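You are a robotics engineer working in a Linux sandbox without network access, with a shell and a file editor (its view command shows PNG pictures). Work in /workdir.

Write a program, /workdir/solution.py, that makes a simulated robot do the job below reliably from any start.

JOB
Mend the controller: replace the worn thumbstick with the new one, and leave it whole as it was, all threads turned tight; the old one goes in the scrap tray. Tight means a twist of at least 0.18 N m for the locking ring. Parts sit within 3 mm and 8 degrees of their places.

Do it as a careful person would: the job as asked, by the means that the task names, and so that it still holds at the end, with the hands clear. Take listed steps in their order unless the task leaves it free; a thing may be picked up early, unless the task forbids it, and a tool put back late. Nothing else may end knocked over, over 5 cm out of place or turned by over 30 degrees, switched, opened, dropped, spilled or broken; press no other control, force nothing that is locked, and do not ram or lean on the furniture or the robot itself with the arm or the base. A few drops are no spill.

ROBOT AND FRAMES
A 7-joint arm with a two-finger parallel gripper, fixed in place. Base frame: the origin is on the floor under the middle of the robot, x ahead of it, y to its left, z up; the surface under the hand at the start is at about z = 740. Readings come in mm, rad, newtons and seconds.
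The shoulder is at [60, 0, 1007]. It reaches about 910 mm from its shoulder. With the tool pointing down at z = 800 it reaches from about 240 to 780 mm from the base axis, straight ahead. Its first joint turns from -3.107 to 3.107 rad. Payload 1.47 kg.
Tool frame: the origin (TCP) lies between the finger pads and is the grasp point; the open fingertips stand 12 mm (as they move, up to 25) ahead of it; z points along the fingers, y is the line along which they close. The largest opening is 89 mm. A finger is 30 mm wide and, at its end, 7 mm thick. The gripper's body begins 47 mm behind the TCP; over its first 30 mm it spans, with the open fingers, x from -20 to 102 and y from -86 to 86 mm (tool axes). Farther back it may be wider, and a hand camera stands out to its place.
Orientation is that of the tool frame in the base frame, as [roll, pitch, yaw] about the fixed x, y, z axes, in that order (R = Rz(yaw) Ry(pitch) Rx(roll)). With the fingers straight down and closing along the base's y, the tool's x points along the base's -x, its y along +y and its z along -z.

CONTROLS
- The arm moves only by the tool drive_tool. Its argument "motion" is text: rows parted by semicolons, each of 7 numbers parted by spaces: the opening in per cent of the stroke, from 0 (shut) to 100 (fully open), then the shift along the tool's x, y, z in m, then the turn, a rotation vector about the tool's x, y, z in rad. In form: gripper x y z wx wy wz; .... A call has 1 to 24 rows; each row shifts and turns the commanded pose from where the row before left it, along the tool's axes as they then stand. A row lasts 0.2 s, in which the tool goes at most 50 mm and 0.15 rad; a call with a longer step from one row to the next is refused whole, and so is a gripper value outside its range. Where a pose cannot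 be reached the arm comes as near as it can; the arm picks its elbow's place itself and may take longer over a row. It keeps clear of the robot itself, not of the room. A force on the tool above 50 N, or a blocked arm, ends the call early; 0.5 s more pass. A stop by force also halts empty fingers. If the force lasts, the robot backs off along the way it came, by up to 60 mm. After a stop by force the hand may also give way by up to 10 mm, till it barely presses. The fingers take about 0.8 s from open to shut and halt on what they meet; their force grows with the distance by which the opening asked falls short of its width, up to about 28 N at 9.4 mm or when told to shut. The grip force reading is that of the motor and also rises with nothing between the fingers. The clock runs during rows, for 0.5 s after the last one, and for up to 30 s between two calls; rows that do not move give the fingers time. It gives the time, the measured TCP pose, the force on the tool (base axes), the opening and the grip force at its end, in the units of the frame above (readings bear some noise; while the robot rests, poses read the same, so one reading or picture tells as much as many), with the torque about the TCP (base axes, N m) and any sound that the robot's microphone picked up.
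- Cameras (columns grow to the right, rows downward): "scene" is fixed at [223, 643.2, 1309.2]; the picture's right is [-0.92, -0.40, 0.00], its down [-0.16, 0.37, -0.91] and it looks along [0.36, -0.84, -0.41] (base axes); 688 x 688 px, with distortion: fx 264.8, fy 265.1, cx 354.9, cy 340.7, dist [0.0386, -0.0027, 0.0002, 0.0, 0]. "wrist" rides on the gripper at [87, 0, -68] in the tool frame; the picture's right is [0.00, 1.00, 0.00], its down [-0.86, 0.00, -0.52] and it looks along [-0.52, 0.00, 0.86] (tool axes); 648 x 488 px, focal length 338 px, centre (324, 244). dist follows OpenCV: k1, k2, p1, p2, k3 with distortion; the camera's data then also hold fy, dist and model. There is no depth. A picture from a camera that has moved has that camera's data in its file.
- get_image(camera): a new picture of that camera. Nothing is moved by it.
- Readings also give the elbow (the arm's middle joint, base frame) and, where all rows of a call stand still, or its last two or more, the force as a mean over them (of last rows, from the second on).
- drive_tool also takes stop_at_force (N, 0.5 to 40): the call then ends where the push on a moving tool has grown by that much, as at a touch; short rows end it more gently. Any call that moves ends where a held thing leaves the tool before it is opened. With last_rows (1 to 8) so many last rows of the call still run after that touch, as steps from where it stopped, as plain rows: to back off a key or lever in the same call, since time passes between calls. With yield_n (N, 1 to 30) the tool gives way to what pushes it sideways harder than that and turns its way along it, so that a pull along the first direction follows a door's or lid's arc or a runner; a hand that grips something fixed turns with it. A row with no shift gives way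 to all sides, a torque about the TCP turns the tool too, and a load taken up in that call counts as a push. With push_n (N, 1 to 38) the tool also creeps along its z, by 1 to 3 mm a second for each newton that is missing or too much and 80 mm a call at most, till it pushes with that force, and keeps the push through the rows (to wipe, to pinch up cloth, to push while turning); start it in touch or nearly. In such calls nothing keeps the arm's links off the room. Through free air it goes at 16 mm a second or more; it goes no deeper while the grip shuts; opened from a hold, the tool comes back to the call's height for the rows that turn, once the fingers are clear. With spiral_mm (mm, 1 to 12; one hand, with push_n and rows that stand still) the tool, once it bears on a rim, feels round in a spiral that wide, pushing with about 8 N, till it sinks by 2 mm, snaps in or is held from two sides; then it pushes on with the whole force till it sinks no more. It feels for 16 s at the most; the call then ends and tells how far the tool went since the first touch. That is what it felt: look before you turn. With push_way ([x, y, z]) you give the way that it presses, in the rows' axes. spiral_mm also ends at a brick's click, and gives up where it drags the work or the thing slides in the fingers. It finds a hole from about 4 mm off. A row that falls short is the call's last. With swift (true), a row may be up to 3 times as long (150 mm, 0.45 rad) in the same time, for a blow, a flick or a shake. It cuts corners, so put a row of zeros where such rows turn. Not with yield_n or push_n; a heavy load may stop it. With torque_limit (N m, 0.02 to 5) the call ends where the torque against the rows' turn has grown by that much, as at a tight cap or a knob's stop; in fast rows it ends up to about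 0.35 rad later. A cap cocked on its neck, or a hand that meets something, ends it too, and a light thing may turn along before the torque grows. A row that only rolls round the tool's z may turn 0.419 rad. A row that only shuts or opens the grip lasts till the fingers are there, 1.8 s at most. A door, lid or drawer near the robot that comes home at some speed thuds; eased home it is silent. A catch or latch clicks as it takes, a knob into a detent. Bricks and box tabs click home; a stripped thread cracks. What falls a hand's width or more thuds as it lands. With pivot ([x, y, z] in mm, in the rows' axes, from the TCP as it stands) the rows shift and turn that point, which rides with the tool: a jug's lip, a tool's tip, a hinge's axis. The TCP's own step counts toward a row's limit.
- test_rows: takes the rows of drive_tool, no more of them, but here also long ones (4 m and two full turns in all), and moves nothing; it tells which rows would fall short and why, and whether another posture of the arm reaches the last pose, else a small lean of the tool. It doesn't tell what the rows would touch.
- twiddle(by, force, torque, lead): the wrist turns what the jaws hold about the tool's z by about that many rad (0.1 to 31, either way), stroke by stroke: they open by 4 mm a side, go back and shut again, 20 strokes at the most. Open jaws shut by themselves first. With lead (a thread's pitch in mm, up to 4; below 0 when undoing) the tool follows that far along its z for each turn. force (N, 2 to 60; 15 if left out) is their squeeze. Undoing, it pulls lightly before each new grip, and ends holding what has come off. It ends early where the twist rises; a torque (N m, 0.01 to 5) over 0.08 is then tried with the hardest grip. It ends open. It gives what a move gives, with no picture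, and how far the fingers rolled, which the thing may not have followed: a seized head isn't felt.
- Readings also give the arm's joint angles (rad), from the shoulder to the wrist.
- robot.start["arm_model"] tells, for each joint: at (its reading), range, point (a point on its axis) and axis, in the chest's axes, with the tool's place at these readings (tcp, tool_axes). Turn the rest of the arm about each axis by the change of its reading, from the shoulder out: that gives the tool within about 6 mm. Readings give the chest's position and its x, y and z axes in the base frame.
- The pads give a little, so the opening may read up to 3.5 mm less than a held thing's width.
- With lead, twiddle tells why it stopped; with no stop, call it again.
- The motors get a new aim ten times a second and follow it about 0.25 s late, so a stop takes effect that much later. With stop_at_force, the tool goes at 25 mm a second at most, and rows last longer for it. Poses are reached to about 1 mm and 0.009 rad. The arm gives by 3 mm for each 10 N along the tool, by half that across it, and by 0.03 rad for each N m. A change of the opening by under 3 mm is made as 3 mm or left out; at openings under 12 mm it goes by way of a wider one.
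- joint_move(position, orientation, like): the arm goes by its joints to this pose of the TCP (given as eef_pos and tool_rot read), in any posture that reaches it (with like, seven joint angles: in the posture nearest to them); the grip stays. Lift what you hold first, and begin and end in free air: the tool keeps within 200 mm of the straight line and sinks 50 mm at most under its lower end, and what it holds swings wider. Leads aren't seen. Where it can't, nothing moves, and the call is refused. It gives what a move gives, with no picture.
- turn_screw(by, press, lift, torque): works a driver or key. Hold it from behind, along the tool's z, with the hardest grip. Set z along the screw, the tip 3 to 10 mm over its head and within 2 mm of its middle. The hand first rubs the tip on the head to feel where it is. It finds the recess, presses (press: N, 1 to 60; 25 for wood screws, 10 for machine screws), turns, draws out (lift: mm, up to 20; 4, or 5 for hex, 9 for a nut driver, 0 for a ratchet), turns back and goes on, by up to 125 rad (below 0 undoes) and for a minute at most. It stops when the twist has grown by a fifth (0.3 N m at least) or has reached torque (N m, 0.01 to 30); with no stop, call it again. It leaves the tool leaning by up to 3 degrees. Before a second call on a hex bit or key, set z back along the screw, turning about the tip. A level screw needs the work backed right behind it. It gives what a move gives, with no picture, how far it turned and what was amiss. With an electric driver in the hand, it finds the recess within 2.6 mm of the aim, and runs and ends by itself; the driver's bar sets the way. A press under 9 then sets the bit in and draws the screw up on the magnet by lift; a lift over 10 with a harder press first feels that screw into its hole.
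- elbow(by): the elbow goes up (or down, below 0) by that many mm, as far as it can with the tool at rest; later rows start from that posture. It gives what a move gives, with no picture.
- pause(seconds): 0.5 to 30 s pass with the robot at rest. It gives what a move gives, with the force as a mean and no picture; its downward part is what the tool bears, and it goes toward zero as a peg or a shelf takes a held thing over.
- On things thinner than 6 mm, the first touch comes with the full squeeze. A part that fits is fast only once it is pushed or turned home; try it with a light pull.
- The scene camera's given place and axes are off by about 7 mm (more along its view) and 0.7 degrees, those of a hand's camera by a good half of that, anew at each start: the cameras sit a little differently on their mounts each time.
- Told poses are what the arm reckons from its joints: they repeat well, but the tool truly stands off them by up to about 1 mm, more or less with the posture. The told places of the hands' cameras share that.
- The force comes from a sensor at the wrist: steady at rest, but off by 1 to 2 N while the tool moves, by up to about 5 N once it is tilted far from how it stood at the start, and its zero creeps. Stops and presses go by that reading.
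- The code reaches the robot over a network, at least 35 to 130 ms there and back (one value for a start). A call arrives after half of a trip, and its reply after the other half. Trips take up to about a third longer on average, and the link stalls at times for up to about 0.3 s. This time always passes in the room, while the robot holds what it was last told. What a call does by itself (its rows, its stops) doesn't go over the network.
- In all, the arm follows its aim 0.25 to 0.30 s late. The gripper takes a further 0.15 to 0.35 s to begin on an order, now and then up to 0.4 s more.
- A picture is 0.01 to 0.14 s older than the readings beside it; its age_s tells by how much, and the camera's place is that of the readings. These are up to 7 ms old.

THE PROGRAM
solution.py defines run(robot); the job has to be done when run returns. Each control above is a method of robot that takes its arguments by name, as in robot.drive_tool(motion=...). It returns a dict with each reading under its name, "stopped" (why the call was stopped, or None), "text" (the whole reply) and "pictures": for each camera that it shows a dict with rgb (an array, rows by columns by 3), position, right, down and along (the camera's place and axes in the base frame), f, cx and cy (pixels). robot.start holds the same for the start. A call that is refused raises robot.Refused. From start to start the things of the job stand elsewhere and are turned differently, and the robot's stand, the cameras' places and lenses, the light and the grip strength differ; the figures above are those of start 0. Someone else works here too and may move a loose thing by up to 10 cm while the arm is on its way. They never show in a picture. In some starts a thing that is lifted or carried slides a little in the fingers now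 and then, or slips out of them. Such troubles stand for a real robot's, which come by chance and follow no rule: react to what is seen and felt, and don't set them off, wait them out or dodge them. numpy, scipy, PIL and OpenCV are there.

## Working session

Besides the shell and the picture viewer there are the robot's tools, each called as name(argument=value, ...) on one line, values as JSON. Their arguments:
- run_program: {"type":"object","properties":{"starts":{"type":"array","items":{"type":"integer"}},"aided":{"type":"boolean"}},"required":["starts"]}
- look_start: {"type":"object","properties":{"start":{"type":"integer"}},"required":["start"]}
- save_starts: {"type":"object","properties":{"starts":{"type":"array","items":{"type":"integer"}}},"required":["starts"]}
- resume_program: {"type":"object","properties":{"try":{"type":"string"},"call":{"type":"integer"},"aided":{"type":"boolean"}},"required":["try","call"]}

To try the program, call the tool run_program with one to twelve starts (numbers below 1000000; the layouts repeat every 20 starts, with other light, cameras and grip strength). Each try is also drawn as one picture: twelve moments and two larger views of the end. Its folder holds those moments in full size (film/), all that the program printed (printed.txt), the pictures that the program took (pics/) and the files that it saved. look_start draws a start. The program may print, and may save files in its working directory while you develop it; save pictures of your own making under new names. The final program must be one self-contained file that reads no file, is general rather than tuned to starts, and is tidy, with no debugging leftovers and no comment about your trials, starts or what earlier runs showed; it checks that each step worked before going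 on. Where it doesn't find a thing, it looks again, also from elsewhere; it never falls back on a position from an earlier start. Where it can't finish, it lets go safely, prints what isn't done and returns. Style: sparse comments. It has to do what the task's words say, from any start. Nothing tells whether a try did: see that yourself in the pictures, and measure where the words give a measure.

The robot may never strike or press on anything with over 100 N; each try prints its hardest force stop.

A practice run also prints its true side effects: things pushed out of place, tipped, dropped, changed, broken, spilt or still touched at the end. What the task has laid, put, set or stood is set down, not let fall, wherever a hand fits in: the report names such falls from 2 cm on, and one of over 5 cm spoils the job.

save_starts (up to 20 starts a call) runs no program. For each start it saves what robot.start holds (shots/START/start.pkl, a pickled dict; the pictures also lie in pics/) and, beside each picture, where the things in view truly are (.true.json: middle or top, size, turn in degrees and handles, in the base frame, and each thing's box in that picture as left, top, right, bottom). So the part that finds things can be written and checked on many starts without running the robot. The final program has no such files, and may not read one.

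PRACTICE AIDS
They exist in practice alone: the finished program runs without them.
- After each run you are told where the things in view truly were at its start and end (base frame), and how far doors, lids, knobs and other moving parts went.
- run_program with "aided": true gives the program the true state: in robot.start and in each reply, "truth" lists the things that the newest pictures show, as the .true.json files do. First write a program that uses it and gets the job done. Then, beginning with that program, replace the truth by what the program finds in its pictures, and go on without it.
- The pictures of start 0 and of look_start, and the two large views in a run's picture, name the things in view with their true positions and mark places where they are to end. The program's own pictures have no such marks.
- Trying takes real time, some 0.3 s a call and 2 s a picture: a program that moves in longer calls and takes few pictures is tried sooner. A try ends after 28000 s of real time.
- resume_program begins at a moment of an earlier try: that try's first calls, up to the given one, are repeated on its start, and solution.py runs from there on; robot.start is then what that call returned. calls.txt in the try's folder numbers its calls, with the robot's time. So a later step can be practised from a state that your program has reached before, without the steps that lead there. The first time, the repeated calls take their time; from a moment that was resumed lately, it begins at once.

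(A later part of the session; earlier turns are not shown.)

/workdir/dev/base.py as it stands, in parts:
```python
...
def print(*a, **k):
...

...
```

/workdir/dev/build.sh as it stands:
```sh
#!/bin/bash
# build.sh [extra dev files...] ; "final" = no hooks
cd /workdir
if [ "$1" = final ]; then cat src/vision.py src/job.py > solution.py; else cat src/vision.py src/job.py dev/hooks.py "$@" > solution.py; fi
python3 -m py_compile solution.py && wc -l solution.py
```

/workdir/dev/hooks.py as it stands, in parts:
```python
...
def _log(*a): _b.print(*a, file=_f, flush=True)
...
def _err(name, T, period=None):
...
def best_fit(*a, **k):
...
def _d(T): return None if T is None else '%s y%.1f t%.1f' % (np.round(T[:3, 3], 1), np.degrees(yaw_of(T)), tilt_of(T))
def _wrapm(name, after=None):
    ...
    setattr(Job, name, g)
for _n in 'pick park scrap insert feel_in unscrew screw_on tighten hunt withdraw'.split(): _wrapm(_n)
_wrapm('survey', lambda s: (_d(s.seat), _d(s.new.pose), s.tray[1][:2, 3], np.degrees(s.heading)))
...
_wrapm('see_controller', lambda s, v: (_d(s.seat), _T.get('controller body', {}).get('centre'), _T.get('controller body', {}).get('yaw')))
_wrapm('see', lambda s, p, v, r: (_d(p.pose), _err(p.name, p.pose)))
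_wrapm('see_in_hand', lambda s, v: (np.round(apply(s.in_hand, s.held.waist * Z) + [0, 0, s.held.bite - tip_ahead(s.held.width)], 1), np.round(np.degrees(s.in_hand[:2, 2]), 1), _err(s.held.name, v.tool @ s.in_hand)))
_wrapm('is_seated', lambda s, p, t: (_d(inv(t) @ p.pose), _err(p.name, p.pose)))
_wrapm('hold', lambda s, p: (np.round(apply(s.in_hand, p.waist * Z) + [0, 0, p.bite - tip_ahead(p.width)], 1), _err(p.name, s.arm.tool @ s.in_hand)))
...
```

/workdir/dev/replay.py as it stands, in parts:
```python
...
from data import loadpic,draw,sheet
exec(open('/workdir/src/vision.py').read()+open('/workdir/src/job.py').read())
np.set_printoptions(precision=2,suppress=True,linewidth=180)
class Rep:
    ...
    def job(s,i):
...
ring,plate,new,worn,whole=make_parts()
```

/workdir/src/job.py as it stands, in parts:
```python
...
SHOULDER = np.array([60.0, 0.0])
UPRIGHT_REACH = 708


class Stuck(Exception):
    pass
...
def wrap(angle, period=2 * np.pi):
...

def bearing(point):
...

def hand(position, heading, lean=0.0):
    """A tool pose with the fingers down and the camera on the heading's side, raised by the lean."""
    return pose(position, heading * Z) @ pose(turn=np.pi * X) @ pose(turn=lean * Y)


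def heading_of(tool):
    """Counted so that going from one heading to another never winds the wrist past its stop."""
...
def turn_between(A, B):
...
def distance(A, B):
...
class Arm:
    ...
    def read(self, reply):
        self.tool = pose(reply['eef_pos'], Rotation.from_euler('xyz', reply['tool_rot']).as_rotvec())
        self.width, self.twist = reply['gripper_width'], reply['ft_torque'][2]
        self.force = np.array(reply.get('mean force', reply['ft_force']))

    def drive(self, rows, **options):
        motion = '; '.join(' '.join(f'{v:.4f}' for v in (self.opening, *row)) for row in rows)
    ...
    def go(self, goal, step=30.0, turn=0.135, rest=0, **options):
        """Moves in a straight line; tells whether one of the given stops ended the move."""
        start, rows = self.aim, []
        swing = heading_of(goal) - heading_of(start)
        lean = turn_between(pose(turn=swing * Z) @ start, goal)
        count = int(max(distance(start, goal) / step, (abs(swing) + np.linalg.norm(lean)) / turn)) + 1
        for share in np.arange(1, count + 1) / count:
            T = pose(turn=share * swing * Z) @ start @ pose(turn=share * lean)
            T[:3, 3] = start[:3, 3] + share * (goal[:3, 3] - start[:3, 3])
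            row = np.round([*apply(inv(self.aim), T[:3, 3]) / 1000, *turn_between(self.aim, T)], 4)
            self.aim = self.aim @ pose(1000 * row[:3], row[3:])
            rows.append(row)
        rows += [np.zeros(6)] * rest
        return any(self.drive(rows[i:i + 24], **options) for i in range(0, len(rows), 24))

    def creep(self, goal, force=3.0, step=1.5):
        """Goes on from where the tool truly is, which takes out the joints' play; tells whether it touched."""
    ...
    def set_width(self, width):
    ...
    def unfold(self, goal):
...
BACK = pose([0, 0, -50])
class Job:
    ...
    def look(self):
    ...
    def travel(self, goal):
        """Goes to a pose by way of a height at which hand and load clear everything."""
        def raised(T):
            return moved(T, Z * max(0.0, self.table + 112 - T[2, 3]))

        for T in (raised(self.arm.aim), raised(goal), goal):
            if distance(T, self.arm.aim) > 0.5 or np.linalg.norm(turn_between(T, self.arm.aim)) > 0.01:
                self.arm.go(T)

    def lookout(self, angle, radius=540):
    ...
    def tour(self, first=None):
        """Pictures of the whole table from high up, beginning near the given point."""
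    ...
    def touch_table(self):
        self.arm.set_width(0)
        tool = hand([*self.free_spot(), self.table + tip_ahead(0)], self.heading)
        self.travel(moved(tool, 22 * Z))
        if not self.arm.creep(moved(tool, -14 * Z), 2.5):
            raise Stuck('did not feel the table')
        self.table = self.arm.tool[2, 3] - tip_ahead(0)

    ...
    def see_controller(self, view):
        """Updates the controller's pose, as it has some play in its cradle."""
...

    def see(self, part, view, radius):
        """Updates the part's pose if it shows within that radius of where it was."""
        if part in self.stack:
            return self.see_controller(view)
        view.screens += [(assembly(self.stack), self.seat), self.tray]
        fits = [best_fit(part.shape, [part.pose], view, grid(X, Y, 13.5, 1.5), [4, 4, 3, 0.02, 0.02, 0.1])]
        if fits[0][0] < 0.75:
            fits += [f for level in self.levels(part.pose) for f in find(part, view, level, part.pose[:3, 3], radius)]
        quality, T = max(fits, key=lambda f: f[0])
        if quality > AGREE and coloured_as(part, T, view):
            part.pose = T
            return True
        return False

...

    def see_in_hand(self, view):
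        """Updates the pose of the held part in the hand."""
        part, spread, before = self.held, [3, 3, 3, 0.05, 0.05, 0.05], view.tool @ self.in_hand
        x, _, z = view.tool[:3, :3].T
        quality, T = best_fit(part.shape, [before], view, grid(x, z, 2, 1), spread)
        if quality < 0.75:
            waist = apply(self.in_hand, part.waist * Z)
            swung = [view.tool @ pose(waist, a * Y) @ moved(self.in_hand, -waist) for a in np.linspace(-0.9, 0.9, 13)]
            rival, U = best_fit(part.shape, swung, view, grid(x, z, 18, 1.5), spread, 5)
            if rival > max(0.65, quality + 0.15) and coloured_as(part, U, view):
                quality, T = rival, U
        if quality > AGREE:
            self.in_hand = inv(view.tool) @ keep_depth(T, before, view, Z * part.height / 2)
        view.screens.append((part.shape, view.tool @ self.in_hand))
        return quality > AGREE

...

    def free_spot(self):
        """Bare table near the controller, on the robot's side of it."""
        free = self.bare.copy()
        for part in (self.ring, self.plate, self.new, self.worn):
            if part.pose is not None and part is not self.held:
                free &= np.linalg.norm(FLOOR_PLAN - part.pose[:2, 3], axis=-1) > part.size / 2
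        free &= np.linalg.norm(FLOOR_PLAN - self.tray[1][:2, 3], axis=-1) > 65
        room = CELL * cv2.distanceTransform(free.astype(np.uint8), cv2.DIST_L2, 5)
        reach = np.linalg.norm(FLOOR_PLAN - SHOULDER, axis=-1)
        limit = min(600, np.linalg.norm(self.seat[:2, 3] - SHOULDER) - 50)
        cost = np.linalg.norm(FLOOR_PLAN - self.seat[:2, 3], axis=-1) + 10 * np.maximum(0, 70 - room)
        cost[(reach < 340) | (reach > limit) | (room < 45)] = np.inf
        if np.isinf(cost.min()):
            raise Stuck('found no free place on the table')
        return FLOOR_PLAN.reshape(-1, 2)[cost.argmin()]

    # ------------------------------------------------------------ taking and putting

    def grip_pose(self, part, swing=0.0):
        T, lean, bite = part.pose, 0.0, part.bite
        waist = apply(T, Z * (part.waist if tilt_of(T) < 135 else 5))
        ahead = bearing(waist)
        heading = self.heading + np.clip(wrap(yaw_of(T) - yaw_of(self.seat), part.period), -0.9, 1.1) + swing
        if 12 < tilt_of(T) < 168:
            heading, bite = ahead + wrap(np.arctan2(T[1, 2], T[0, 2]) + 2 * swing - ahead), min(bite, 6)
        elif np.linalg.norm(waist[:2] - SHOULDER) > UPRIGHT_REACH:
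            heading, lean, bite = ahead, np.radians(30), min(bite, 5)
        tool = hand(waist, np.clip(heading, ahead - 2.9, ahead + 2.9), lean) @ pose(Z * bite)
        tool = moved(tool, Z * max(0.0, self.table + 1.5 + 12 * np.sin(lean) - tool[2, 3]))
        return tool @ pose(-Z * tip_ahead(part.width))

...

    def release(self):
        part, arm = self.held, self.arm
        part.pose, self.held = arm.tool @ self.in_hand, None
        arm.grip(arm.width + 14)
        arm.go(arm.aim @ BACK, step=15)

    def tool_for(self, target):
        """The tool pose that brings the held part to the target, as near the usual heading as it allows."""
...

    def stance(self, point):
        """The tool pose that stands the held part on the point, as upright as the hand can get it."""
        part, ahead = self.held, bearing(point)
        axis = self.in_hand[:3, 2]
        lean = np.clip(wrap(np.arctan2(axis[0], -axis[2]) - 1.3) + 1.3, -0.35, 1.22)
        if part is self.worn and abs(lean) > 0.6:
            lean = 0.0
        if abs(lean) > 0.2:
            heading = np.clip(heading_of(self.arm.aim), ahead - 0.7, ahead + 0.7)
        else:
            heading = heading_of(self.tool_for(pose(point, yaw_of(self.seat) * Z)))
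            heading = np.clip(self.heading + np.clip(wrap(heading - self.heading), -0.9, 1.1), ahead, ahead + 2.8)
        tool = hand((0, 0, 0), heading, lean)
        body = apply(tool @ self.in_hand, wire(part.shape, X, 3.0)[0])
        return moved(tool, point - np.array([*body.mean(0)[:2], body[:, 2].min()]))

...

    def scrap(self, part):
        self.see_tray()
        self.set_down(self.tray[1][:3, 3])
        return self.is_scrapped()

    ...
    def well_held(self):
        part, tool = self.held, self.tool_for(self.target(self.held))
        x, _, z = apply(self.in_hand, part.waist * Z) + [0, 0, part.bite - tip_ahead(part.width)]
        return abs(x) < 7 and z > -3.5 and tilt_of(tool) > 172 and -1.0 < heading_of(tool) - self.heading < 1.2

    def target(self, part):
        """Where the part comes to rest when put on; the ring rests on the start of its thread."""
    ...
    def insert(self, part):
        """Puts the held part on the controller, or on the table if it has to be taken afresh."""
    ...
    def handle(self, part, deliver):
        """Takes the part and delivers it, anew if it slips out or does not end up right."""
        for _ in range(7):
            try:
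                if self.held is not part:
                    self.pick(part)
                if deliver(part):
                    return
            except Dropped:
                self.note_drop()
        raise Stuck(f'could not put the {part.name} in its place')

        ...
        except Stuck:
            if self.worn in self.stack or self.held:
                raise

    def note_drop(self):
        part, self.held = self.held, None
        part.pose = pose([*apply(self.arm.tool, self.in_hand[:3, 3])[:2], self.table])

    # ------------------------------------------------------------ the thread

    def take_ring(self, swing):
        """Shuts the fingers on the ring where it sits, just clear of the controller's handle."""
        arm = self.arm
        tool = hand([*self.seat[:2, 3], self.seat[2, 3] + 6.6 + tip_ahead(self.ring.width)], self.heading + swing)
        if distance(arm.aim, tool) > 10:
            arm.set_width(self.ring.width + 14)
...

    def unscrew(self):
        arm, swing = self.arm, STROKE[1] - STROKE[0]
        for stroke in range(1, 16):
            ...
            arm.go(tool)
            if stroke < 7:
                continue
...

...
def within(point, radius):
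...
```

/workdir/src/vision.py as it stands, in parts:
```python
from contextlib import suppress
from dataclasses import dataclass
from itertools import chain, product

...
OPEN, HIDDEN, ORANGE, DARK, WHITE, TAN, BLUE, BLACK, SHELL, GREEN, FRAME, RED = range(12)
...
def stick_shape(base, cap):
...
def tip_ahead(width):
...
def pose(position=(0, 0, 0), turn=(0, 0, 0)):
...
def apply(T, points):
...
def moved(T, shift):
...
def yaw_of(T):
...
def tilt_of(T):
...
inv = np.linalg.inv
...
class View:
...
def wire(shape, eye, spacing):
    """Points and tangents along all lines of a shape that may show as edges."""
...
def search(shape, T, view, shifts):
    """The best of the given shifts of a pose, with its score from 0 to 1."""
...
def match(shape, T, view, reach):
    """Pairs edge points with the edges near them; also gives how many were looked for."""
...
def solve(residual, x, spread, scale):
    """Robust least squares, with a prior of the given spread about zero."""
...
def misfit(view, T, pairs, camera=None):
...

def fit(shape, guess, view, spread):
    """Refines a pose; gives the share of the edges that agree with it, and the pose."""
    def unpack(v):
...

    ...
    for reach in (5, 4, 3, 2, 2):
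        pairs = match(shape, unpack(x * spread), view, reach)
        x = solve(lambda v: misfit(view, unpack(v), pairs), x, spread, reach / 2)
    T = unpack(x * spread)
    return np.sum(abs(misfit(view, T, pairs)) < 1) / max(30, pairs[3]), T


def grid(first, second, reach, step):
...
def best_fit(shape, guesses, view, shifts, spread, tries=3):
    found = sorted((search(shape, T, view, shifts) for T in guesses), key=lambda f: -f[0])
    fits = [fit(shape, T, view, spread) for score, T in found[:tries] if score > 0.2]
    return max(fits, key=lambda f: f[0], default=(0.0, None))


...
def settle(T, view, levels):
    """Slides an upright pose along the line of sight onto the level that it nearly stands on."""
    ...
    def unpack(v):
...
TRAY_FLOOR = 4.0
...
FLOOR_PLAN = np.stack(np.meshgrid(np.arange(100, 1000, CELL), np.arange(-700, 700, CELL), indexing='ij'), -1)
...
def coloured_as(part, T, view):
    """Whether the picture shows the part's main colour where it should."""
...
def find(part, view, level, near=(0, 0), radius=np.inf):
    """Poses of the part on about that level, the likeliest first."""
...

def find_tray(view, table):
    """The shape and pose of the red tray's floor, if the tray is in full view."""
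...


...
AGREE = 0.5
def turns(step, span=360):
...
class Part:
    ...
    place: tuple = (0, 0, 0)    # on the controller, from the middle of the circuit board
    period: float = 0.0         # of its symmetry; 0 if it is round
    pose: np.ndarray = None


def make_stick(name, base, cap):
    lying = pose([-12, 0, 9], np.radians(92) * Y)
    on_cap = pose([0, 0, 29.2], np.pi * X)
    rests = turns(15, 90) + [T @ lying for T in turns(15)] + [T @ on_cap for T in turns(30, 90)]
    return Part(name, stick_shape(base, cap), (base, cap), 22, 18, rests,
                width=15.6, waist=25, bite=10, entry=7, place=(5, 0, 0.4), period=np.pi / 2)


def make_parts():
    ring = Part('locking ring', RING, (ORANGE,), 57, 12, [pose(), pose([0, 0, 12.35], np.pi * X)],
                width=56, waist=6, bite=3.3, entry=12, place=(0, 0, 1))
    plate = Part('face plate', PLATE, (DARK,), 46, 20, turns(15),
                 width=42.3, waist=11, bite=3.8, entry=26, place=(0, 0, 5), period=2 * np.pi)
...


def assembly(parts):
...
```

```bash
cd /workdir && cp src/vision.py dev/vision_v023.py && cp src/job.py dev/job_v023.py && python3 - <<'E'
import re
v=open('src/vision.py').read(); j=open('src/job.py').read()
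def rep(s,a,b):
    assert s.count(a)==1,(s.count(a),a); return s.replace(a,b)
# ---- vision
v=rep(v,"from dataclasses import dataclass\n","from dataclasses import dataclass, replace\n")
v=rep(v,'''def fit(shape, guess, view, spread):
    """Refines a pose; gives the share of the edges that agree with it, and the pose."""''','''def fit(shape, guess, views, spread):
    """Refines a pose; gives the share of the edges that agree with it, and the pose."""''')
v=rep(v,'''        pairs = match(shape, unpack(x * spread), view, reach)
        x = solve(lambda v: misfit(view, unpack(v), pairs), x, spread, reach / 2)
    T = unpack(x * spread)
    return np.sum(abs(misfit(view, T, pairs)) < 1) / max(30, pairs[3]), T
''','''        pairs = [(view, match(shape, unpack(x * spread), view, reach)) for view in views]
        x = solve(lambda v: np.concatenate([misfit(view, unpack(v), p) for view, p in pairs]), x, spread, reach / 2)
    T = unpack(x * spread)
    return min(np.sum(abs(misfit(view, T, p)) < 1) / max(30, p[3]) for view, p in pairs), T
''')
v=rep(v,"fits = [fit(shape, T, view, spread) for","fits = [fit(shape, T, [view], spread) for")
v=rep(v,'''def find_tray(view''','''def confirm(part, T, first, second):
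    """How well a pose found in one view holds in another, and the pose that suits both."""
    sight = T[:3, 3] - first.camera[:3, 3]
    score, T = search(part.shape, T, second, np.arange(-20, 21)[:, None] * sight / np.linalg.norm(sight))
    if score < 0.2:
        return 0.0, T
    _, T = fit(part.shape, T, [first, second], [4, 4, 4, 0.15, 0.15, 0.2])
    return min(fit(part.shape, T, [view], [0.3] * 3 + [0.005] * 3)[0] * coloured_as(part, T, view)
               for view in (first, second)), T


def find_tray(view''')
v=rep(v,'''    period: float = 0.0         # of its symmetry; 0 if it is round
    pose: np.ndarray = None
''','''    period: float = 0.0         # of its symmetry; 0 if it is round
    side_grips: tuple = ()      # when it lies: height on its axis, swing, slide, width
    pose: np.ndarray = None

    @property
    def middle(self):
        return Z * max(top for _, _, top, _, _ in self.shape) / 2

    def tumbled(self):
        """The same part, to be sought at any tilt."""
        tilted = [pose(Z * self.height / 2, np.radians(tilt) * Y) @ pose(-self.middle)
                  for tilt in (25, 55, 90, 125, 155)]
        return replace(self, rests=self.rests + [T @ U for T in turns(30) for U in tilted])
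''')
v=rep(v,'''    on_cap = pose([0, 0, 29.2], np.pi * X)
    rests = turns(15, 90) + [T @ lying for T in turns(15)] + [T @ on_cap for T in turns(30, 90)]
    return Part(name, stick_shape(base, cap), (base, cap), 22, 18, rests,
                width=15.6, waist=25, bite=10, entry=7, place=(5, 0, 0.4), period=np.pi / 2)
''','''    side_grips = [(25, 0, 0, 15.6), (3, 0, 0, 17.8)] + [(14.6, np.pi / 2, slide, 29.2) for slide in (0, 8, -8)]
    return Part(name, stick_shape(base, cap), (base, cap), 22, 18, turns(15, 90) + [T @ lying for T in turns(15)],
                width=15.6, waist=25, bite=10, entry=7, place=(5, 0, 0.4), period=np.pi / 2, side_grips=side_grips)
''')
v=rep(v,"(DARK,), 46, 20, turns(15),","(DARK,), 46, 20, turns(15) + [pose([0, 0, 17], np.pi * X)],")
open('src/vision.py','w').write(v)
# ---- job
j=rep(j,'''        self.force = np.array(reply.get('mean force', reply['ft_force']))
''','''        self.force = np.array(reply.get('mean force', reply['ft_force']))
        self.wrist_over = abs(reply['joint angles'][4]) > 1.6
''')
j=rep(j,'''        return any(self.drive(rows[i:i + 24], **options) for i in range(0, len(rows), 24))
''','''        stopped = any(self.drive(rows[i:i + 24], **options) for i in range(0, len(rows), 24))
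        if distance(self.tool, self.aim) > 5:
            self.aim = self.tool
        return stopped
''')
j=rep(j,'''        for T in (raised(self.arm.aim), raised(goal), goal):
            if distance(T, self.arm.aim) > 0.5 or np.linalg.norm(turn_between(T, self.arm.aim)) > 0.01:
                self.arm.go(T)
''','''        def upright(T):
            return raised(hand(T[:3, 3], heading_of(T)) if tilt_of(T) < 140 else T)

        def follow(*poses):
            for T in poses:
                if distance(T, arm.aim) > 0.5 or np.linalg.norm(turn_between(T, arm.aim)) > 0.01:
                    arm.go(T)

        arm = self.arm
        follow(raised(arm.aim), upright(arm.aim))
        if arm.wrist_over:
            arm.go(self.lookout(bearing(arm.aim[:3, 3]), 430))
            arm.unfold(arm.aim)
        follow(upright(goal), raised(goal), goal)
''')
a=j.index("    def see(self, part, view, radius):"); b=j.index("    def see_in_hand")
j=j[:a]+'''    def see(self, part, view):
        """Updates the part's pose if it shows about where it was."""
        if part in self.stack:
            return self.see_controller(view)
        view.screens += [(assembly(self.stack), self.seat), self.tray]
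        fits = [best_fit(part.shape, [part.pose], view, grid(X, Y, 13.5, 1.5), [4, 4, 3, 0.02, 0.02, 0.1])]
        if fits[0][0] < 0.9 and apply(part.pose, part.middle)[2] < self.table + 30:
            fits += find(part, view, self.table + 1, part.pose[:3, 3], 35)
        quality, T = max(fits, key=lambda f: f[0])
        if quality > AGREE and coloured_as(part, T, view):
            part.pose = T
            return True
        return False

    def hunt(self, part):
        """Looks for a part that is not where it was: first all round that place, then everywhere."""
        def nearby():
            for swing in (0, 1.0, -0.8):
                self.travel(hand([*within(part.pose[:2, 3], 640), self.table + 190], self.heading + swing))
                yield self.look()

        self.arm.set_width(89)
        sightings, fits = [], [(0.0, None)]
        for count, view in enumerate(chain(nearby(), self.tour(part.pose[:3, 3]))):
            if part in self.stack:
                if self.see_controller(view):
                    return
                continue
            view.screens += [(assembly(self.stack), self.seat), self.tray]
            fits += [confirm(part, T, earlier, view) for earlier, T in sightings]
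            quality, T = max(fits, key=lambda f: f[0])
            if quality > max(AGREE, 0.85 - 0.1 * count):
                part.pose = T
                return
            sightings += [(view, T) for level in (1, 17, 33) for _, T in find(part.tumbled(), view, self.table + level)]
        raise Stuck(f'could not find the {part.name}')

'''+j[b:]
j=rep(j,"    def free_spot(self):\n","    def free_spot(self, least_reach=0, least_room=70):\n")
j=rep(j,'''        reach = np.linalg.norm(FLOOR_PLAN - SHOULDER, axis=-1)
        limit = min(600, np.linalg.norm(self.seat[:2, 3] - SHOULDER) - 50)
        cost = np.linalg.norm(FLOOR_PLAN - self.seat[:2, 3], axis=-1) + 10 * np.maximum(0, 70 - room)
        cost[(reach < 340) | (reach > limit) | (room < 45)] = np.inf
''','''        reach = np.linalg.norm(FLOOR_PLAN - SHOULDER, axis=-1)
        cost = np.linalg.norm(FLOOR_PLAN - self.seat[:2, 3], axis=-1)
        cost += 10 * (np.maximum(0, least_room - room) + np.maximum(0, least_reach - reach))
        cost[(reach < 340) | (reach > min(600, reach_of(self.seat) - 50)) | (room < 45)] = np.inf
''')
j=rep(j,"        return FLOOR_PLAN.reshape(-1, 2)[cost.argmin()]\n","        return np.append(FLOOR_PLAN.reshape(-1, 2)[cost.argmin()], self.table)\n")
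j=rep(j,"tool = hand([*self.free_spot(), self.table + tip_ahead(0)], self.heading)","tool = hand(self.free_spot() + Z * tip_ahead(0), self.heading)")
j=rep(j,'''def hand(position''','''def reach_of(T):
    return np.linalg.norm(T[:2, 3] - SHOULDER)


def hand(position''')
a=j.index("    def grip_pose(self"); b=j.index("    def release(self)")
j=j[:a]+'''    def grips(self, part):
        """Tool poses that could take the part as it lies, each with the width between the pads, the best first."""
        T, ahead = part.pose, bearing(part.pose[:3, 3])
        lying, far = 12 < tilt_of(T) < 168, reach_of(T @ pose(Z * part.waist)) > UPRIGHT_REACH
        if lying:
            heading = np.arctan2(T[1, 2], T[0, 2])
        else:
            heading = ahead if far else self.heading + np.clip(wrap(yaw_of(T) - yaw_of(self.seat), part.period), -0.9, 1.1)
        ways = [(part.waist, swing, 0, part.width) for swing in np.radians([0, 90, -45, 45])]
        for height, swing, slide, width in part.side_grips if part.side_grips and tilt_of(T) > 50 else ways:
            off = np.clip(wrap(heading + swing - ahead, np.pi if far else 2 * np.pi), -2.9, 2.9)
            if far and abs(off) > 0.8:
                continue
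            # Leaning adds reach, and keeps the camera off whatever stands behind the controller.
            lean = 0.52 * (far or (lying and abs(off) < 0.8 and reach_of(T) > reach_of(self.seat) + 10))
            tips = hand(apply(T, Z * height), ahead + off, lean) @ pose([slide, 0, min(part.bite, 5 if lean else 6 if lying else 10)])
            lift = max(0.0, self.table + 1.5 + 12 * np.sin(lean) - tips[2, 3])
            yield moved(tips, lift * (Z + tips[:3, 2] * [2, 2, 0])) @ pose(-Z * tip_ahead(width)), width

    def pick(self, part):
        def grip():
            choices = list(self.grips(part))
            return choices[max(0, misses - 1) % len(choices)]

        arm, misses = self.arm, 0
        for _ in range(12):
            before, (tool, width) = part.pose, grip()
            arm.set_width(width + 16)
            self.travel(tool @ BACK)
            if not self.see(part, self.look()):
                self.hunt(part)
            if part is self.ring and distance(part.pose, self.target(part)) < 7 and tilt_of(part.pose) < 20:
                self.stack.append(part)
                return self.unscrew(0)
            if distance(part.pose, before) > 15:
                misses = 0
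                continue
            tool, width = grip()
            if distance(tool @ BACK, arm.tool) > 15 or np.linalg.norm(turn_between(tool, arm.tool)) > 0.2:
                continue
            if self.reach_down(tool) and self.close_on(part, width):
                if part in self.stack:
                    self.stack.remove(part)
                return
            misses += 1
            arm.go(arm.aim @ BACK)
        raise Stuck(f'could not take the {part.name}')

    def reach_down(self, tool):
        """Tells whether the open fingers got deep enough."""
        self.arm.go(tool @ pose(-32 * Z))
        if any(self.arm.creep(tool @ pose(-gap * Z), 4, 2.5) for gap in (10, 0)):
            self.arm.go(self.arm.aim @ pose(-Z))
        return distance(self.arm.tool, tool) < 6

    def close_on(self, part, width):
        arm, before, view = self.arm, part.pose, self.look()
        if self.see(part, view) and distance(part.pose, before) > 6:
            return False
        part.pose = settle(part.pose, view, [self.table, self.table + TRAY_FLOOR * (part is self.new)])
        arm.grip(0)
        if not -3 < arm.width - width < 7:
            arm.grip(width + 16)
            return False
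        self.hold(part)
        return True

    def hold(self, part):
        self.held, self.in_hand, self.arm.holding = part, inv(self.arm.tool) @ part.pose, True
        self.in_hand[1, 3] -= apply(self.in_hand, part.middle)[1]

'''+j[b:]
a=j.index("    def stance(self"); b=j.index("    def scrap(self")
j=j[:a]+'''    def grip_error(self):
        """Where the held part's waist is from where the fingers should have it."""
        part = self.held
        return apply(self.in_hand, part.waist * Z) + Z * (part.bite - tip_ahead(part.width))

    def lean_to_stand(self):
        """The hand's lean that brings the held part nearest to upright; none if this grip cannot stand it up."""
        x, y, z = self.in_hand[:3, 2]
        lean = wrap(np.arctan2(x, -z) - 1.3) + 1.3
        if lean < -0.6 or abs(y) > 0.5 or abs(self.grip_error()[0]) > 15 or (self.held is self.worn and lean > 0.6):
            return 0.0
        return np.clip(lean, *LEANS)

    def stance(self, point):
        """The tool pose that rests the held part on the point."""
        part, ahead, lean = self.held, bearing(point), self.lean_to_stand()
        heading = heading_of(self.tool_for(pose(point, yaw_of(self.seat) * Z)))
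        heading = np.clip(self.heading + np.clip(wrap(heading - self.heading), -0.9, 1.1), ahead, ahead + 2.8)
        tool = hand((0, 0, 0), heading if abs(lean) < 0.2 else ahead, lean)
        body = apply(tool @ self.in_hand, wire(part.shape, X, 3.0)[0])
        return moved(tool, point - np.array([*body.mean(0)[:2], body[:, 2].min()]))

    def set_down(self, point):
        arm = self.arm
        self.travel(moved(self.stance(point), 35 * Z))
        if self.held is not self.worn:
            self.see_in_hand(self.look())
        tool = self.stance(point)
        arm.go(moved(tool, 22 * Z))
        if not arm.creep(moved(tool, -13 * Z)):
            raise Stuck(f'felt no support under the {self.held.name}')
        self.release()

    def turn_over(self, point):
        """Presses an upturned part flat under a hand that leans back, then stands it on its rim and trips it."""
        arm, part = self.arm, self.held
        for lean, height in zip(LEANS, (2, 15)):
            tool = hand(point + height * Z, bearing(point), lean) @ pose(Z * (part.bite - tip_ahead(part.width)))
            self.travel(moved(tool, 35 * Z))
            arm.creep(tool, 7)
        back = -hand(point, bearing(point))[:3, 0]
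        arm.go(moved(arm.aim, 20 * back - 6 * Z), step=2)
        self.release()
        part.pose = pose(point + 35 * back)

    def park(self, part):
        if self.in_hand[2, 2] > 0.6:
            self.turn_over(self.free_spot(LEANING_REACH, 110))
        else:
            self.set_down(self.free_spot(LEANING_REACH * (self.lean_to_stand() > 0.7)))
        return self.see(part, self.look()) and part.pose[2, 3] < self.table + 14 and tilt_of(part.pose) < 30

'''+j[b:]
j=rep(j,'''        part, tool = self.held, self.tool_for(self.target(self.held))
        x, _, z = apply(self.in_hand, part.waist * Z) + [0, 0, part.bite - tip_ahead(part.width)]
''','''        (x, _, z), tool = self.grip_error(), self.tool_for(self.target(self.held))
''')
j=rep(j,"UPRIGHT_REACH = 708\n","UPRIGHT_REACH = 708\nLEANING_REACH = 480\nLEANS = -0.45, 1.22\n")
j=rep(j,'''        for _ in range(7):
            try:''','''        for _ in range(9):
            try:''')
j=rep(j,'''                self.note_drop()
''','''                part.pose, self.held = pose([*self.arm.tool[:2, 3], self.table]), None
                self.hunt(part)
''')
a=j.index("    def note_drop"); b=j.index("    # ------------------------------------------------------------ the thread")
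j=j[:a]+j[b:]
j=rep(j,'''    def unscrew(self):
''','''    def unscrew(self, least_strokes=7):
''')
j=rep(j,"if stroke < 7:","if stroke < least_strokes:")
open('src/job.py','w').write(j)
h=open('dev/hooks.py').read()
h=h.replace("lambda s, p, v, r: (_d(p.pose)","lambda s, p, v: (_d(p.pose)").replace("tighten hunt withdraw","tighten turn_over withdraw")
h=h.replace("_wrapm('is_seated'","_wrapm('hunt'); _wrapm('hunt', lambda s, p: (_d(p.pose), _err(p.name, p.pose), _C[-1:]))\n_C = []\n_cf = confirm\ndef confirm(*a):\n    r = _cf(*a)\n    if r[0] > 0.3: _log('   confirm %.2f' % r[0], _d(r[1]), _err(a[0].name, r[1]))\n    return r\n_wrapm('reach_down', lambda s, t: round(distance(s.arm.tool, t), 1))\n_wrapm('is_seated'")
h=h.replace(", _C[-1:]","")
open('dev/hooks.py','w').write(h)
E
cat > dev/x_drop.py <<'E'
_rng = [None]; _carried = [0.0]; _left = [0]
_hold = Job.hold
def _hold2(s, part):
    _hold(s, part)
    if _rng[0] is None:
        _rng[0] = np.random.default_rng(int(s.robot.start['pictures']['wrist']['rgb'].sum()) + SEED); _left[0] = DROPS
    r = _rng[0]; _carried[0] = 0.0
    s.arm.trouble = r.uniform(25, 330) if _left[0] and r.random() < CHANCE.get(part.name, 0) else None
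Job.hold = _hold2
_drive = Arm.drive
def _drive2(s, rows, **o):
    if s.holding and getattr(s, 'trouble', None) and not o:
        for k, row in enumerate(rows):
            _carried[0] += 1000 * np.linalg.norm(row[:3])
            if _carried[0] > s.trouble:
                s.trouble = None; w = min(100, (s.width + 8) / 0.888); _left[0] -= 1
                R = [(0, *r) for r in rows[:max(0, k - 1)]] + [(w, *r) for r in rows[max(0, k - 1):k + 1]] + [(w, 0, 0, 0, 0, 0, 0)] * 4
                s.read(s.robot.drive_tool(motion='; '.join(' '.join(f'{v:.4f}' for v in r) for r in R[-24:])))
                s.aim = s.tool; s.holding = False; _log('PROVOKED', s.tool[:3, 3])
                raise Dropped
    return _drive(s, rows, **o)
Arm.drive = _drive2
SEED, DROPS = 1, 4
CHANCE = {'locking ring': 0.45, 'face plate': 0.45, 'worn thumbstick': 0.55, 'new thumbstick': 0.55}
E
dev/build.sh dev/x_drop.py && export OMP_NUM_THREADS=1 OPENBLAS_NUM_THREADS=1 && python3 - <<'E'
import sys,time; sys.path.insert(0,'dev')
from replay import *
r=Rep('022_start0')
for idx in ((30,31,32),(31,32,33)):
  j=r.job(idx[0]); sight=[]; print([t for t in r.meta[idx[0]]['truth'] if 'new' in t['name']][:1])
  for i in idx:
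    v=r.view(i); v.screens+=[(assembly(j.stack),j.seat),j.tray]; t=time.time()
    for e,T in sight:
        q,U=confirm(j.new,T,e,v)
        if q>0.2: print('  confirm',i,round(q,2),apply(U,j.new.middle),round(tilt_of(U)))
    new_=[(v,T) for l in (1,17,33) for q,T in find(j.new.tumbled(),v,j.table+l)]
    sight+=new_; print(i,len(new_),round(time.time()-t,1))
E
```

```text
1243 solution.py
[{'name': 'new thumbstick', 'centre': [644.0, 156.0, 781.0], 'size': [18.0, 18.0, 30.0], 'yaw': -71.0, 'tilt': 97, 'foot_top_z': [767.0, 795.0]}]
30 2 4.5
31 9 5.8
  confirm 32 0.3 [607.83 111.38 744.15] 132
  confirm 32 0.33 [640.06 154.89 779.77] 122
  confirm 32 0.3 [610.79 114.   749.77] 129
  confirm 32 0.8 [643.46 155.68 782.37] 97
  confirm 32 0.8 [643.47 155.68 782.38] 97
32 7 6.6
[{'name': 'new thumbstick', 'centre': [644.0, 156.0, 781.0], 'size': [18.0, 18.0, 30.0], 'yaw': -71.0, 'tilt': 97, 'foot_top_z': [767.0, 795.0]}]
31 9 6.0
  confirm 32 0.3 [607.83 111.38 744.15] 132
  confirm 32 0.33 [640.06 154.89 779.77] 122
  confirm 32 0.3 [610.79 114.   749.77] 129
  confirm 32 0.8 [643.46 155.68 782.37] 97
  confirm 32 0.8 [643.47 155.68 782.38] 97
32 7 6.4
  confirm 33 0.82 [643.52 155.38 781.51] 97
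  confirm 33 0.43 [606.58 121.88 763.38] 124
  confirm 33 0.8 [643.53 155.41 781.51] 97
  confirm 33 0.8 [643.54 155.41 781.51] 97
  confirm 33 0.2 [587.96 131.89 792.01] 147
  confirm 33 0.34 [665.35 194.43 752.03] 33
  confirm 33 0.45 [554.67  99.66 737.1 ] 152
  confirm 33 0.82 [643.75 155.48 781.71] 96
  confirm 33 0.3 [636.71 162.68 783.85] 133
  confirm 33 0.82 [643.75 155.49 781.7 ] 96
  confirm 33 0.82 [643.75 155.49 781.71] 97
33 2 5.7
```

run_program(starts=[0,1,2,3,4,5,6,7,8,9,10,11], aided=true)

```text
start 0: the program ran to its end; ended at 443 s after 250 calls; force stops 0; side effects: none; picture: runs/026_start0/film.png
truly, at the start (base frame, mm): new thumbstick middle [528.0, 260.0, 759.0], turned -98.0 degrees; face plate middle [625.0, 150.0, 784.0], turned -90.0 degrees; locking ring middle [625.0, 150.0, 777.0], turned -90.0 degrees; worn thumbstick middle [630.0, 150.0, 785.0], turned -90.0 degrees; scrap tray top [625.0, -70.0, 744.0], turned -90.0 degrees; scrap tray middle [625.0, -70.0, 752.0], turned -90.0 degrees
truly, at the end (base frame, mm): new thumbstick middle [629.0, 150.0, 785.0], turned -91.0 degrees; face plate middle [624.0, 149.0, 784.0], turned -92.0 degrees; locking ring middle [625.0, 150.0, 777.0], turned -50.0 degrees; worn thumbstick middle [626.0, -73.0, 759.0], turned -89.0 degrees; scrap tray top [626.0, -70.0, 744.0], turned -90.0 degrees; scrap tray middle [626.0, -70.0, 752.0], turned -90.0 degrees; controller body middle [587.0, 151.0, 763.0], turned -92.0 degrees; leaflet middle [859.0, 93.0, 873.0], turned -96.0 degrees; spares tray middle [528.0, 260.0, 746.0], turned -104.0 degrees
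The controller is mended.

start 1: the program ran to its end; ended at 543 s after 318 calls; force stops 0; side effects: none; picture: runs/026_start1/film.png
truly, at the start (base frame, mm): new thumbstick middle [687.0, 368.0, 759.0], turned -49.0 degrees; face plate middle [675.0, 200.0, 784.0], turned -90.0 degrees; locking ring middle [675.0, 200.0, 777.0], turned -90.0 degrees; worn thumbstick middle [680.0, 200.0, 785.0], turned -90.0 degrees; scrap tray top [675.0, -20.0, 744.0], turned -90.0 degrees; controller body middle [637.0, 200.0, 763.0], turned -90.0 degrees; spares tray middle [687.0, 368.0, 746.0], turned -55.0 degrees
truly, at the end (base frame, mm): new thumbstick middle [680.0, 199.0, 785.0], turned -3.0 degrees; face plate middle [675.0, 199.0, 784.0], turned -94.0 degrees; locking ring middle [675.0, 199.0, 777.0], turned -49.0 degrees; worn thumbstick middle [675.0, -20.0, 759.0], turned -91.0 degrees; scrap tray top [675.0, -20.0, 744.0], turned -90.0 degrees; scrap tray middle [675.0, -20.0, 752.0], turned -90.0 degrees; controller body middle [637.0, 201.0, 763.0], turned -92.0 degrees
The controller is mended.

start 2: the program ran to its end; ended at 639 s after 347 calls; force stops 0; side effects: none; picture: runs/026_start2/film.png
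truly, at the start (base frame, mm): new thumbstick middle [614.0, 376.0, 759.0], turned -75.0 degrees; face plate middle [725.0, 200.0, 784.0], turned -90.0 degrees; locking ring middle [725.0, 200.0, 777.0], turned -90.0 degrees; worn thumbstick middle [730.0, 200.0, 785.0], turned -90.0 degrees; scrap tray top [725.0, -20.0, 744.0], turned -90.0 degrees; spares tray middle [614.0, 376.0, 746.0], turned -81.0 degrees; controller body middle [687.0, 200.0, 763.0], turned -90.0 degrees
truly, at the end (base frame, mm): new thumbstick middle [455.0, 234.0, 749.0], turned 34.0 degrees; face plate middle [523.0, 200.0, 749.0], turned -88.0 degrees; locking ring middle [604.0, 68.0, 746.0], turned -41.0 degrees; worn thumbstick middle [724.0, -21.0, 759.0], turned -89.0 degrees; scrap tray top [725.0, -20.0, 744.0], turned -90.0 degrees; spares tray middle [614.0, 376.0, 746.0], turned -81.0 degrees; controller body middle [687.0, 200.0, 763.0], turned -89.0 degrees
Stopped: could not put the new thumbstick in its place. Not done: fit the new thumbstick; put the face plate back; screw the locking ring tight; leave the worn thumbstick in the scrap tray.

start 3: the program ran to its end; ended at 482 s after 274 calls; force stops 0; side effects: none; picture: runs/026_start3/film.png
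truly, at the start (base frame, mm): new thumbstick middle [561.0, 423.0, 759.0], turned -117.0 degrees; face plate middle [625.0, 200.0, 784.0], turned -90.0 degrees; locking ring middle [625.0, 200.0, 777.0], turned -90.0 degrees; worn thumbstick middle [630.0, 200.0, 785.0], turned -90.0 degrees; scrap tray top [625.0, -20.0, 744.0], turned -90.0 degrees; controller body middle [587.0, 200.0, 763.0], turned -90.0 degrees; spares tray middle [561.0, 423.0, 746.0], turned -123.0 degrees; scrap tray middle [625.0, -20.0, 752.0], turned -90.0 degrees; leaflet middle [815.0, 169.0, 873.0], turned -92.0 degrees
truly, at the end (base frame, mm): new thumbstick middle [631.0, 199.0, 785.0], turned -92.0 degrees; face plate middle [626.0, 199.0, 784.0], turned -92.0 degrees; locking ring middle [625.0, 199.0, 777.0], turned -50.0 degrees; worn thumbstick middle [625.0, -22.0, 759.0], turned -88.0 degrees; scrap tray top [625.0, -20.0, 744.0], turned -90.0 degrees; scrap tray middle [625.0, -20.0, 752.0], turned -90.0 degrees; controller body middle [587.0, 201.0, 763.0], turned -92.0 degrees; leaflet middle [815.0, 169.0, 873.0], turned -92.0 degrees
The controller is mended.

start 4: the program ran to its end; ended at 752 s after 447 calls; force stops 0; side effects: none; picture: runs/026_start4/film.png
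truly, at the start (base frame, mm): new thumbstick middle [715.0, 323.0, 759.0], turned -81.0 degrees; face plate middle [675.0, 150.0, 784.0], turned -90.0 degrees; locking ring middle [675.0, 150.0, 777.0], turned -90.0 degrees; worn thumbstick middle [680.0, 150.0, 785.0], turned -90.0 degrees; scrap tray top [675.0, -70.0, 744.0], turned -90.0 degrees
truly, at the end (base frame, mm): new thumbstick middle [680.0, 148.0, 785.0], turned -93.0 degrees; face plate middle [675.0, 149.0, 784.0], turned -92.0 degrees; locking ring middle [675.0, 149.0, 777.0], turned -40.0 degrees; worn thumbstick middle [677.0, -66.0, 753.0], turned -93.0 degrees; scrap tray top [675.0, -70.0, 744.0], turned -90.0 degrees; scrap tray middle [675.0, -70.0, 752.0], turned -90.0 degrees; controller body middle [637.0, 150.0, 763.0], turned -92.0 degrees
The controller is mended.

start 5: the program ran to its end; ended at 1275 s after 454 calls; force stops 1, the hardest at 50 N; side effects: none; picture: runs/026_start5/film.png
truly, at the start (base frame, mm): new thumbstick middle [601.0, 295.0, 759.0], turned -51.0 degrees; face plate middle [675.0, 150.0, 784.0], turned -90.0 degrees; locking ring middle [675.0, 150.0, 777.0], turned -90.0 degrees; worn thumbstick middle [680.0, 150.0, 785.0], turned -90.0 degrees; scrap tray top [675.0, -70.0, 744.0], turned -90.0 degrees; controller body middle [637.0, 150.0, 763.0], turned -90.0 degrees; scrap tray middle [675.0, -70.0, 752.0], turned -90.0 degrees; spares tray middle [601.0, 295.0, 746.0], turned -57.0 degrees
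truly, at the end (base frame, mm): new thumbstick middle [681.0, 150.0, 785.0], turned -90.0 degrees; locking ring middle [407.0, 265.0, 746.0], turned 55.0 degrees; worn thumbstick middle [674.0, -72.0, 759.0], turned -89.0 degrees; scrap tray top [675.0, -70.0, 744.0], turned -90.0 degrees
Stopped: the arm was stopped on its way. Not done: put the face plate back; screw the locking ring tight; leave the worn thumbstick in the scrap tray.

start 6: the program ran to its end; ended at 507 s after 282 calls; force stops 0; side effects: none; picture: runs/026_start6/film.png
truly, at the start (base frame, mm): new thumbstick middle [606.0, 436.0, 759.0], turned -118.0 degrees; face plate middle [625.0, 200.0, 784.0], turned -90.0 degrees; locking ring middle [625.0, 200.0, 777.0], turned -90.0 degrees; worn thumbstick middle [630.0, 200.0, 785.0], turned -90.0 degrees; scrap tray top [625.0, -20.0, 744.0], turned -90.0 degrees; controller body middle [587.0, 200.0, 763.0], turned -90.0 degrees
truly, at the end (base frame, mm): new thumbstick middle [630.0, 200.0, 785.0], turned -93.0 degrees; face plate middle [625.0, 200.0, 784.0], turned -93.0 degrees; locking ring middle [625.0, 200.0, 777.0], turned -41.0 degrees; worn thumbstick middle [625.0, -22.0, 759.0], turned -101.0 degrees; scrap tray top [625.0, -20.0, 744.0], turned -90.0 degrees; scrap tray middle [625.0, -20.0, 752.0], turned -90.0 degrees; controller body middle [587.0, 201.0, 763.0], turned -91.0 degrees
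The controller is mended.

start 7: the program ran to its end; ended at 395 s after 220 calls; force stops 0; side effects: none; picture: runs/026_start7/film.png
truly, at the start (base frame, mm): new thumbstick middle [653.0, 380.0, 759.0], turned -124.0 degrees; face plate middle [725.0, 150.0, 784.0], turned -90.0 degrees; locking ring middle [725.0, 150.0, 777.0], turned -90.0 degrees; worn thumbstick middle [730.0, 150.0, 785.0], turned -90.0 degrees; scrap tray top [725.0, -70.0, 744.0], turned -90.0 degrees
truly, at the end (base frame, mm): new thumbstick middle [730.0, 149.0, 785.0], turned -92.0 degrees; face plate middle [725.0, 149.0, 784.0], turned -93.0 degrees; locking ring middle [725.0, 149.0, 777.0], turned -49.0 degrees; worn thumbstick middle [725.0, -72.0, 759.0], turned -89.0 degrees; scrap tray top [725.0, -70.0, 744.0], turned -90.0 degrees; scrap tray middle [725.0, -70.0, 752.0], turned -90.0 degrees; controller body middle [687.0, 150.0, 763.0], turned -92.0 degrees
The controller is mended.

start 8: the program ran to its end; ended at 546 s after 306 calls; force stops 0; side effects: none; picture: runs/026_start8/film.png
truly, at the start (base frame, mm): new thumbstick middle [606.0, 402.0, 759.0], turned -110.0 degrees; face plate middle [625.0, 200.0, 784.0], turned -90.0 degrees; locking ring middle [625.0, 200.0, 777.0], turned -90.0 degrees; worn thumbstick middle [630.0, 200.0, 785.0], turned -90.0 degrees; scrap tray top [625.0, -20.0, 744.0], turned -90.0 degrees; scrap tray middle [625.0, -20.0, 752.0], turned -90.0 degrees
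truly, at the end (base frame, mm): new thumbstick middle [630.0, 200.0, 785.0], turned 87.0 degrees; face plate middle [625.0, 200.0, 784.0], turned -91.0 degrees; locking ring middle [625.0, 200.0, 777.0], turned -46.0 degrees; worn thumbstick middle [624.0, -23.0, 753.0], turned 2.0 degrees; scrap tray top [625.0, -20.0, 744.0], turned -90.0 degrees; scrap tray middle [625.0, -20.0, 752.0], turned -90.0 degrees; controller body middle [587.0, 201.0, 763.0], turned -92.0 degrees
The controller is mended.

start 9: the program ran to its end; ended at 450 s after 266 calls; force stops 0; side effects: none; picture: runs/026_start9/film.png
truly, at the start (base frame, mm): new thumbstick middle [569.0, 348.0, 759.0], turned -57.0 degrees; face plate middle [625.0, 100.0, 784.0], turned -90.0 degrees; locking ring middle [625.0, 100.0, 777.0], turned -90.0 degrees; worn thumbstick middle [630.0, 100.0, 785.0], turned -90.0 degrees; scrap tray top [625.0, -120.0, 744.0], turned -90.0 degrees; controller body middle [587.0, 100.0, 763.0], turned -90.0 degrees
truly, at the end (base frame, mm): new thumbstick middle [630.0, 99.0, 785.0], turned -90.0 degrees; face plate middle [624.0, 99.0, 784.0], turned -90.0 degrees; locking ring middle [404.0, 311.0, 768.0], turned -46.0 degrees; worn thumbstick middle [624.0, -124.0, 759.0], turned 86.0 degrees; scrap tray top [626.0, -120.0, 744.0], turned -90.0 degrees; spares tray middle [569.0, 348.0, 746.0], turned -63.0 degrees; controller body middle [586.0, 99.0, 763.0], turned -90.0 degrees
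Stopped: the arm was stopped on its way. Not done: screw the locking ring tight; leave the worn thumbstick in the scrap tray.

start 10: the program ran to its end; ended at 511 s after 296 calls; force stops 0; side effects: none; picture: runs/026_start10/film.png
truly, at the start (base frame, mm): new thumbstick middle [617.0, 335.0, 759.0], turned -74.0 degrees; face plate middle [625.0, 100.0, 784.0], turned -90.0 degrees; locking ring middle [625.0, 100.0, 777.0], turned -90.0 degrees; worn thumbstick middle [630.0, 100.0, 785.0], turned -90.0 degrees; scrap tray top [625.0, -120.0, 744.0], turned -90.0 degrees; spares tray middle [617.0, 335.0, 746.0], turned -80.0 degrees
truly, at the end (base frame, mm): new thumbstick middle [630.0, 99.0, 785.0], turned -92.0 degrees; face plate middle [626.0, 99.0, 784.0], turned -92.0 degrees; locking ring middle [625.0, 99.0, 777.0], turned -46.0 degrees; worn thumbstick middle [626.0, -123.0, 753.0], turned 91.0 degrees; scrap tray top [625.0, -120.0, 744.0], turned -90.0 degrees; scrap tray middle [625.0, -120.0, 752.0], turned -90.0 degrees; controller body middle [587.0, 101.0, 763.0], turned -92.0 degrees
The controller is mended.

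start 11: the program ran to its end; ended at 483 s after 278 calls; force stops 0; side effects: none; picture: runs/026_start11/film.png
truly, at the start (base frame, mm): new thumbstick middle [667.0, 364.0, 759.0], turned -121.0 degrees; face plate middle [725.0, 200.0, 784.0], turned -90.0 degrees; locking ring middle [725.0, 200.0, 777.0], turned -90.0 degrees; worn thumbstick middle [730.0, 200.0, 785.0], turned -90.0 degrees; scrap tray top [725.0, -20.0, 744.0], turned -90.0 degrees; controller body middle [687.0, 200.0, 763.0], turned -90.0 degrees; spares tray middle [667.0, 364.0, 746.0], turned -127.0 degrees
truly, at the end (base frame, mm): new thumbstick middle [495.0, 273.0, 749.0], turned 31.0 degrees; face plate middle [524.0, 189.0, 749.0], turned -88.0 degrees; locking ring middle [616.0, 62.0, 746.0], turned -40.0 degrees; worn thumbstick middle [725.0, -22.0, 759.0], turned -89.0 degrees; scrap tray top [725.0, -20.0, 744.0], turned -90.0 degrees; controller body middle [687.0, 200.0, 763.0], turned -89.0 degrees; spares tray middle [667.0, 364.0, 746.0], turned -127.0 degrees
Stopped: could not put the new thumbstick in its place. Not done: fit the new thumbstick; put the face plate back; screw the locking ring tight; leave the worn thumbstick in the scrap tray.
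```

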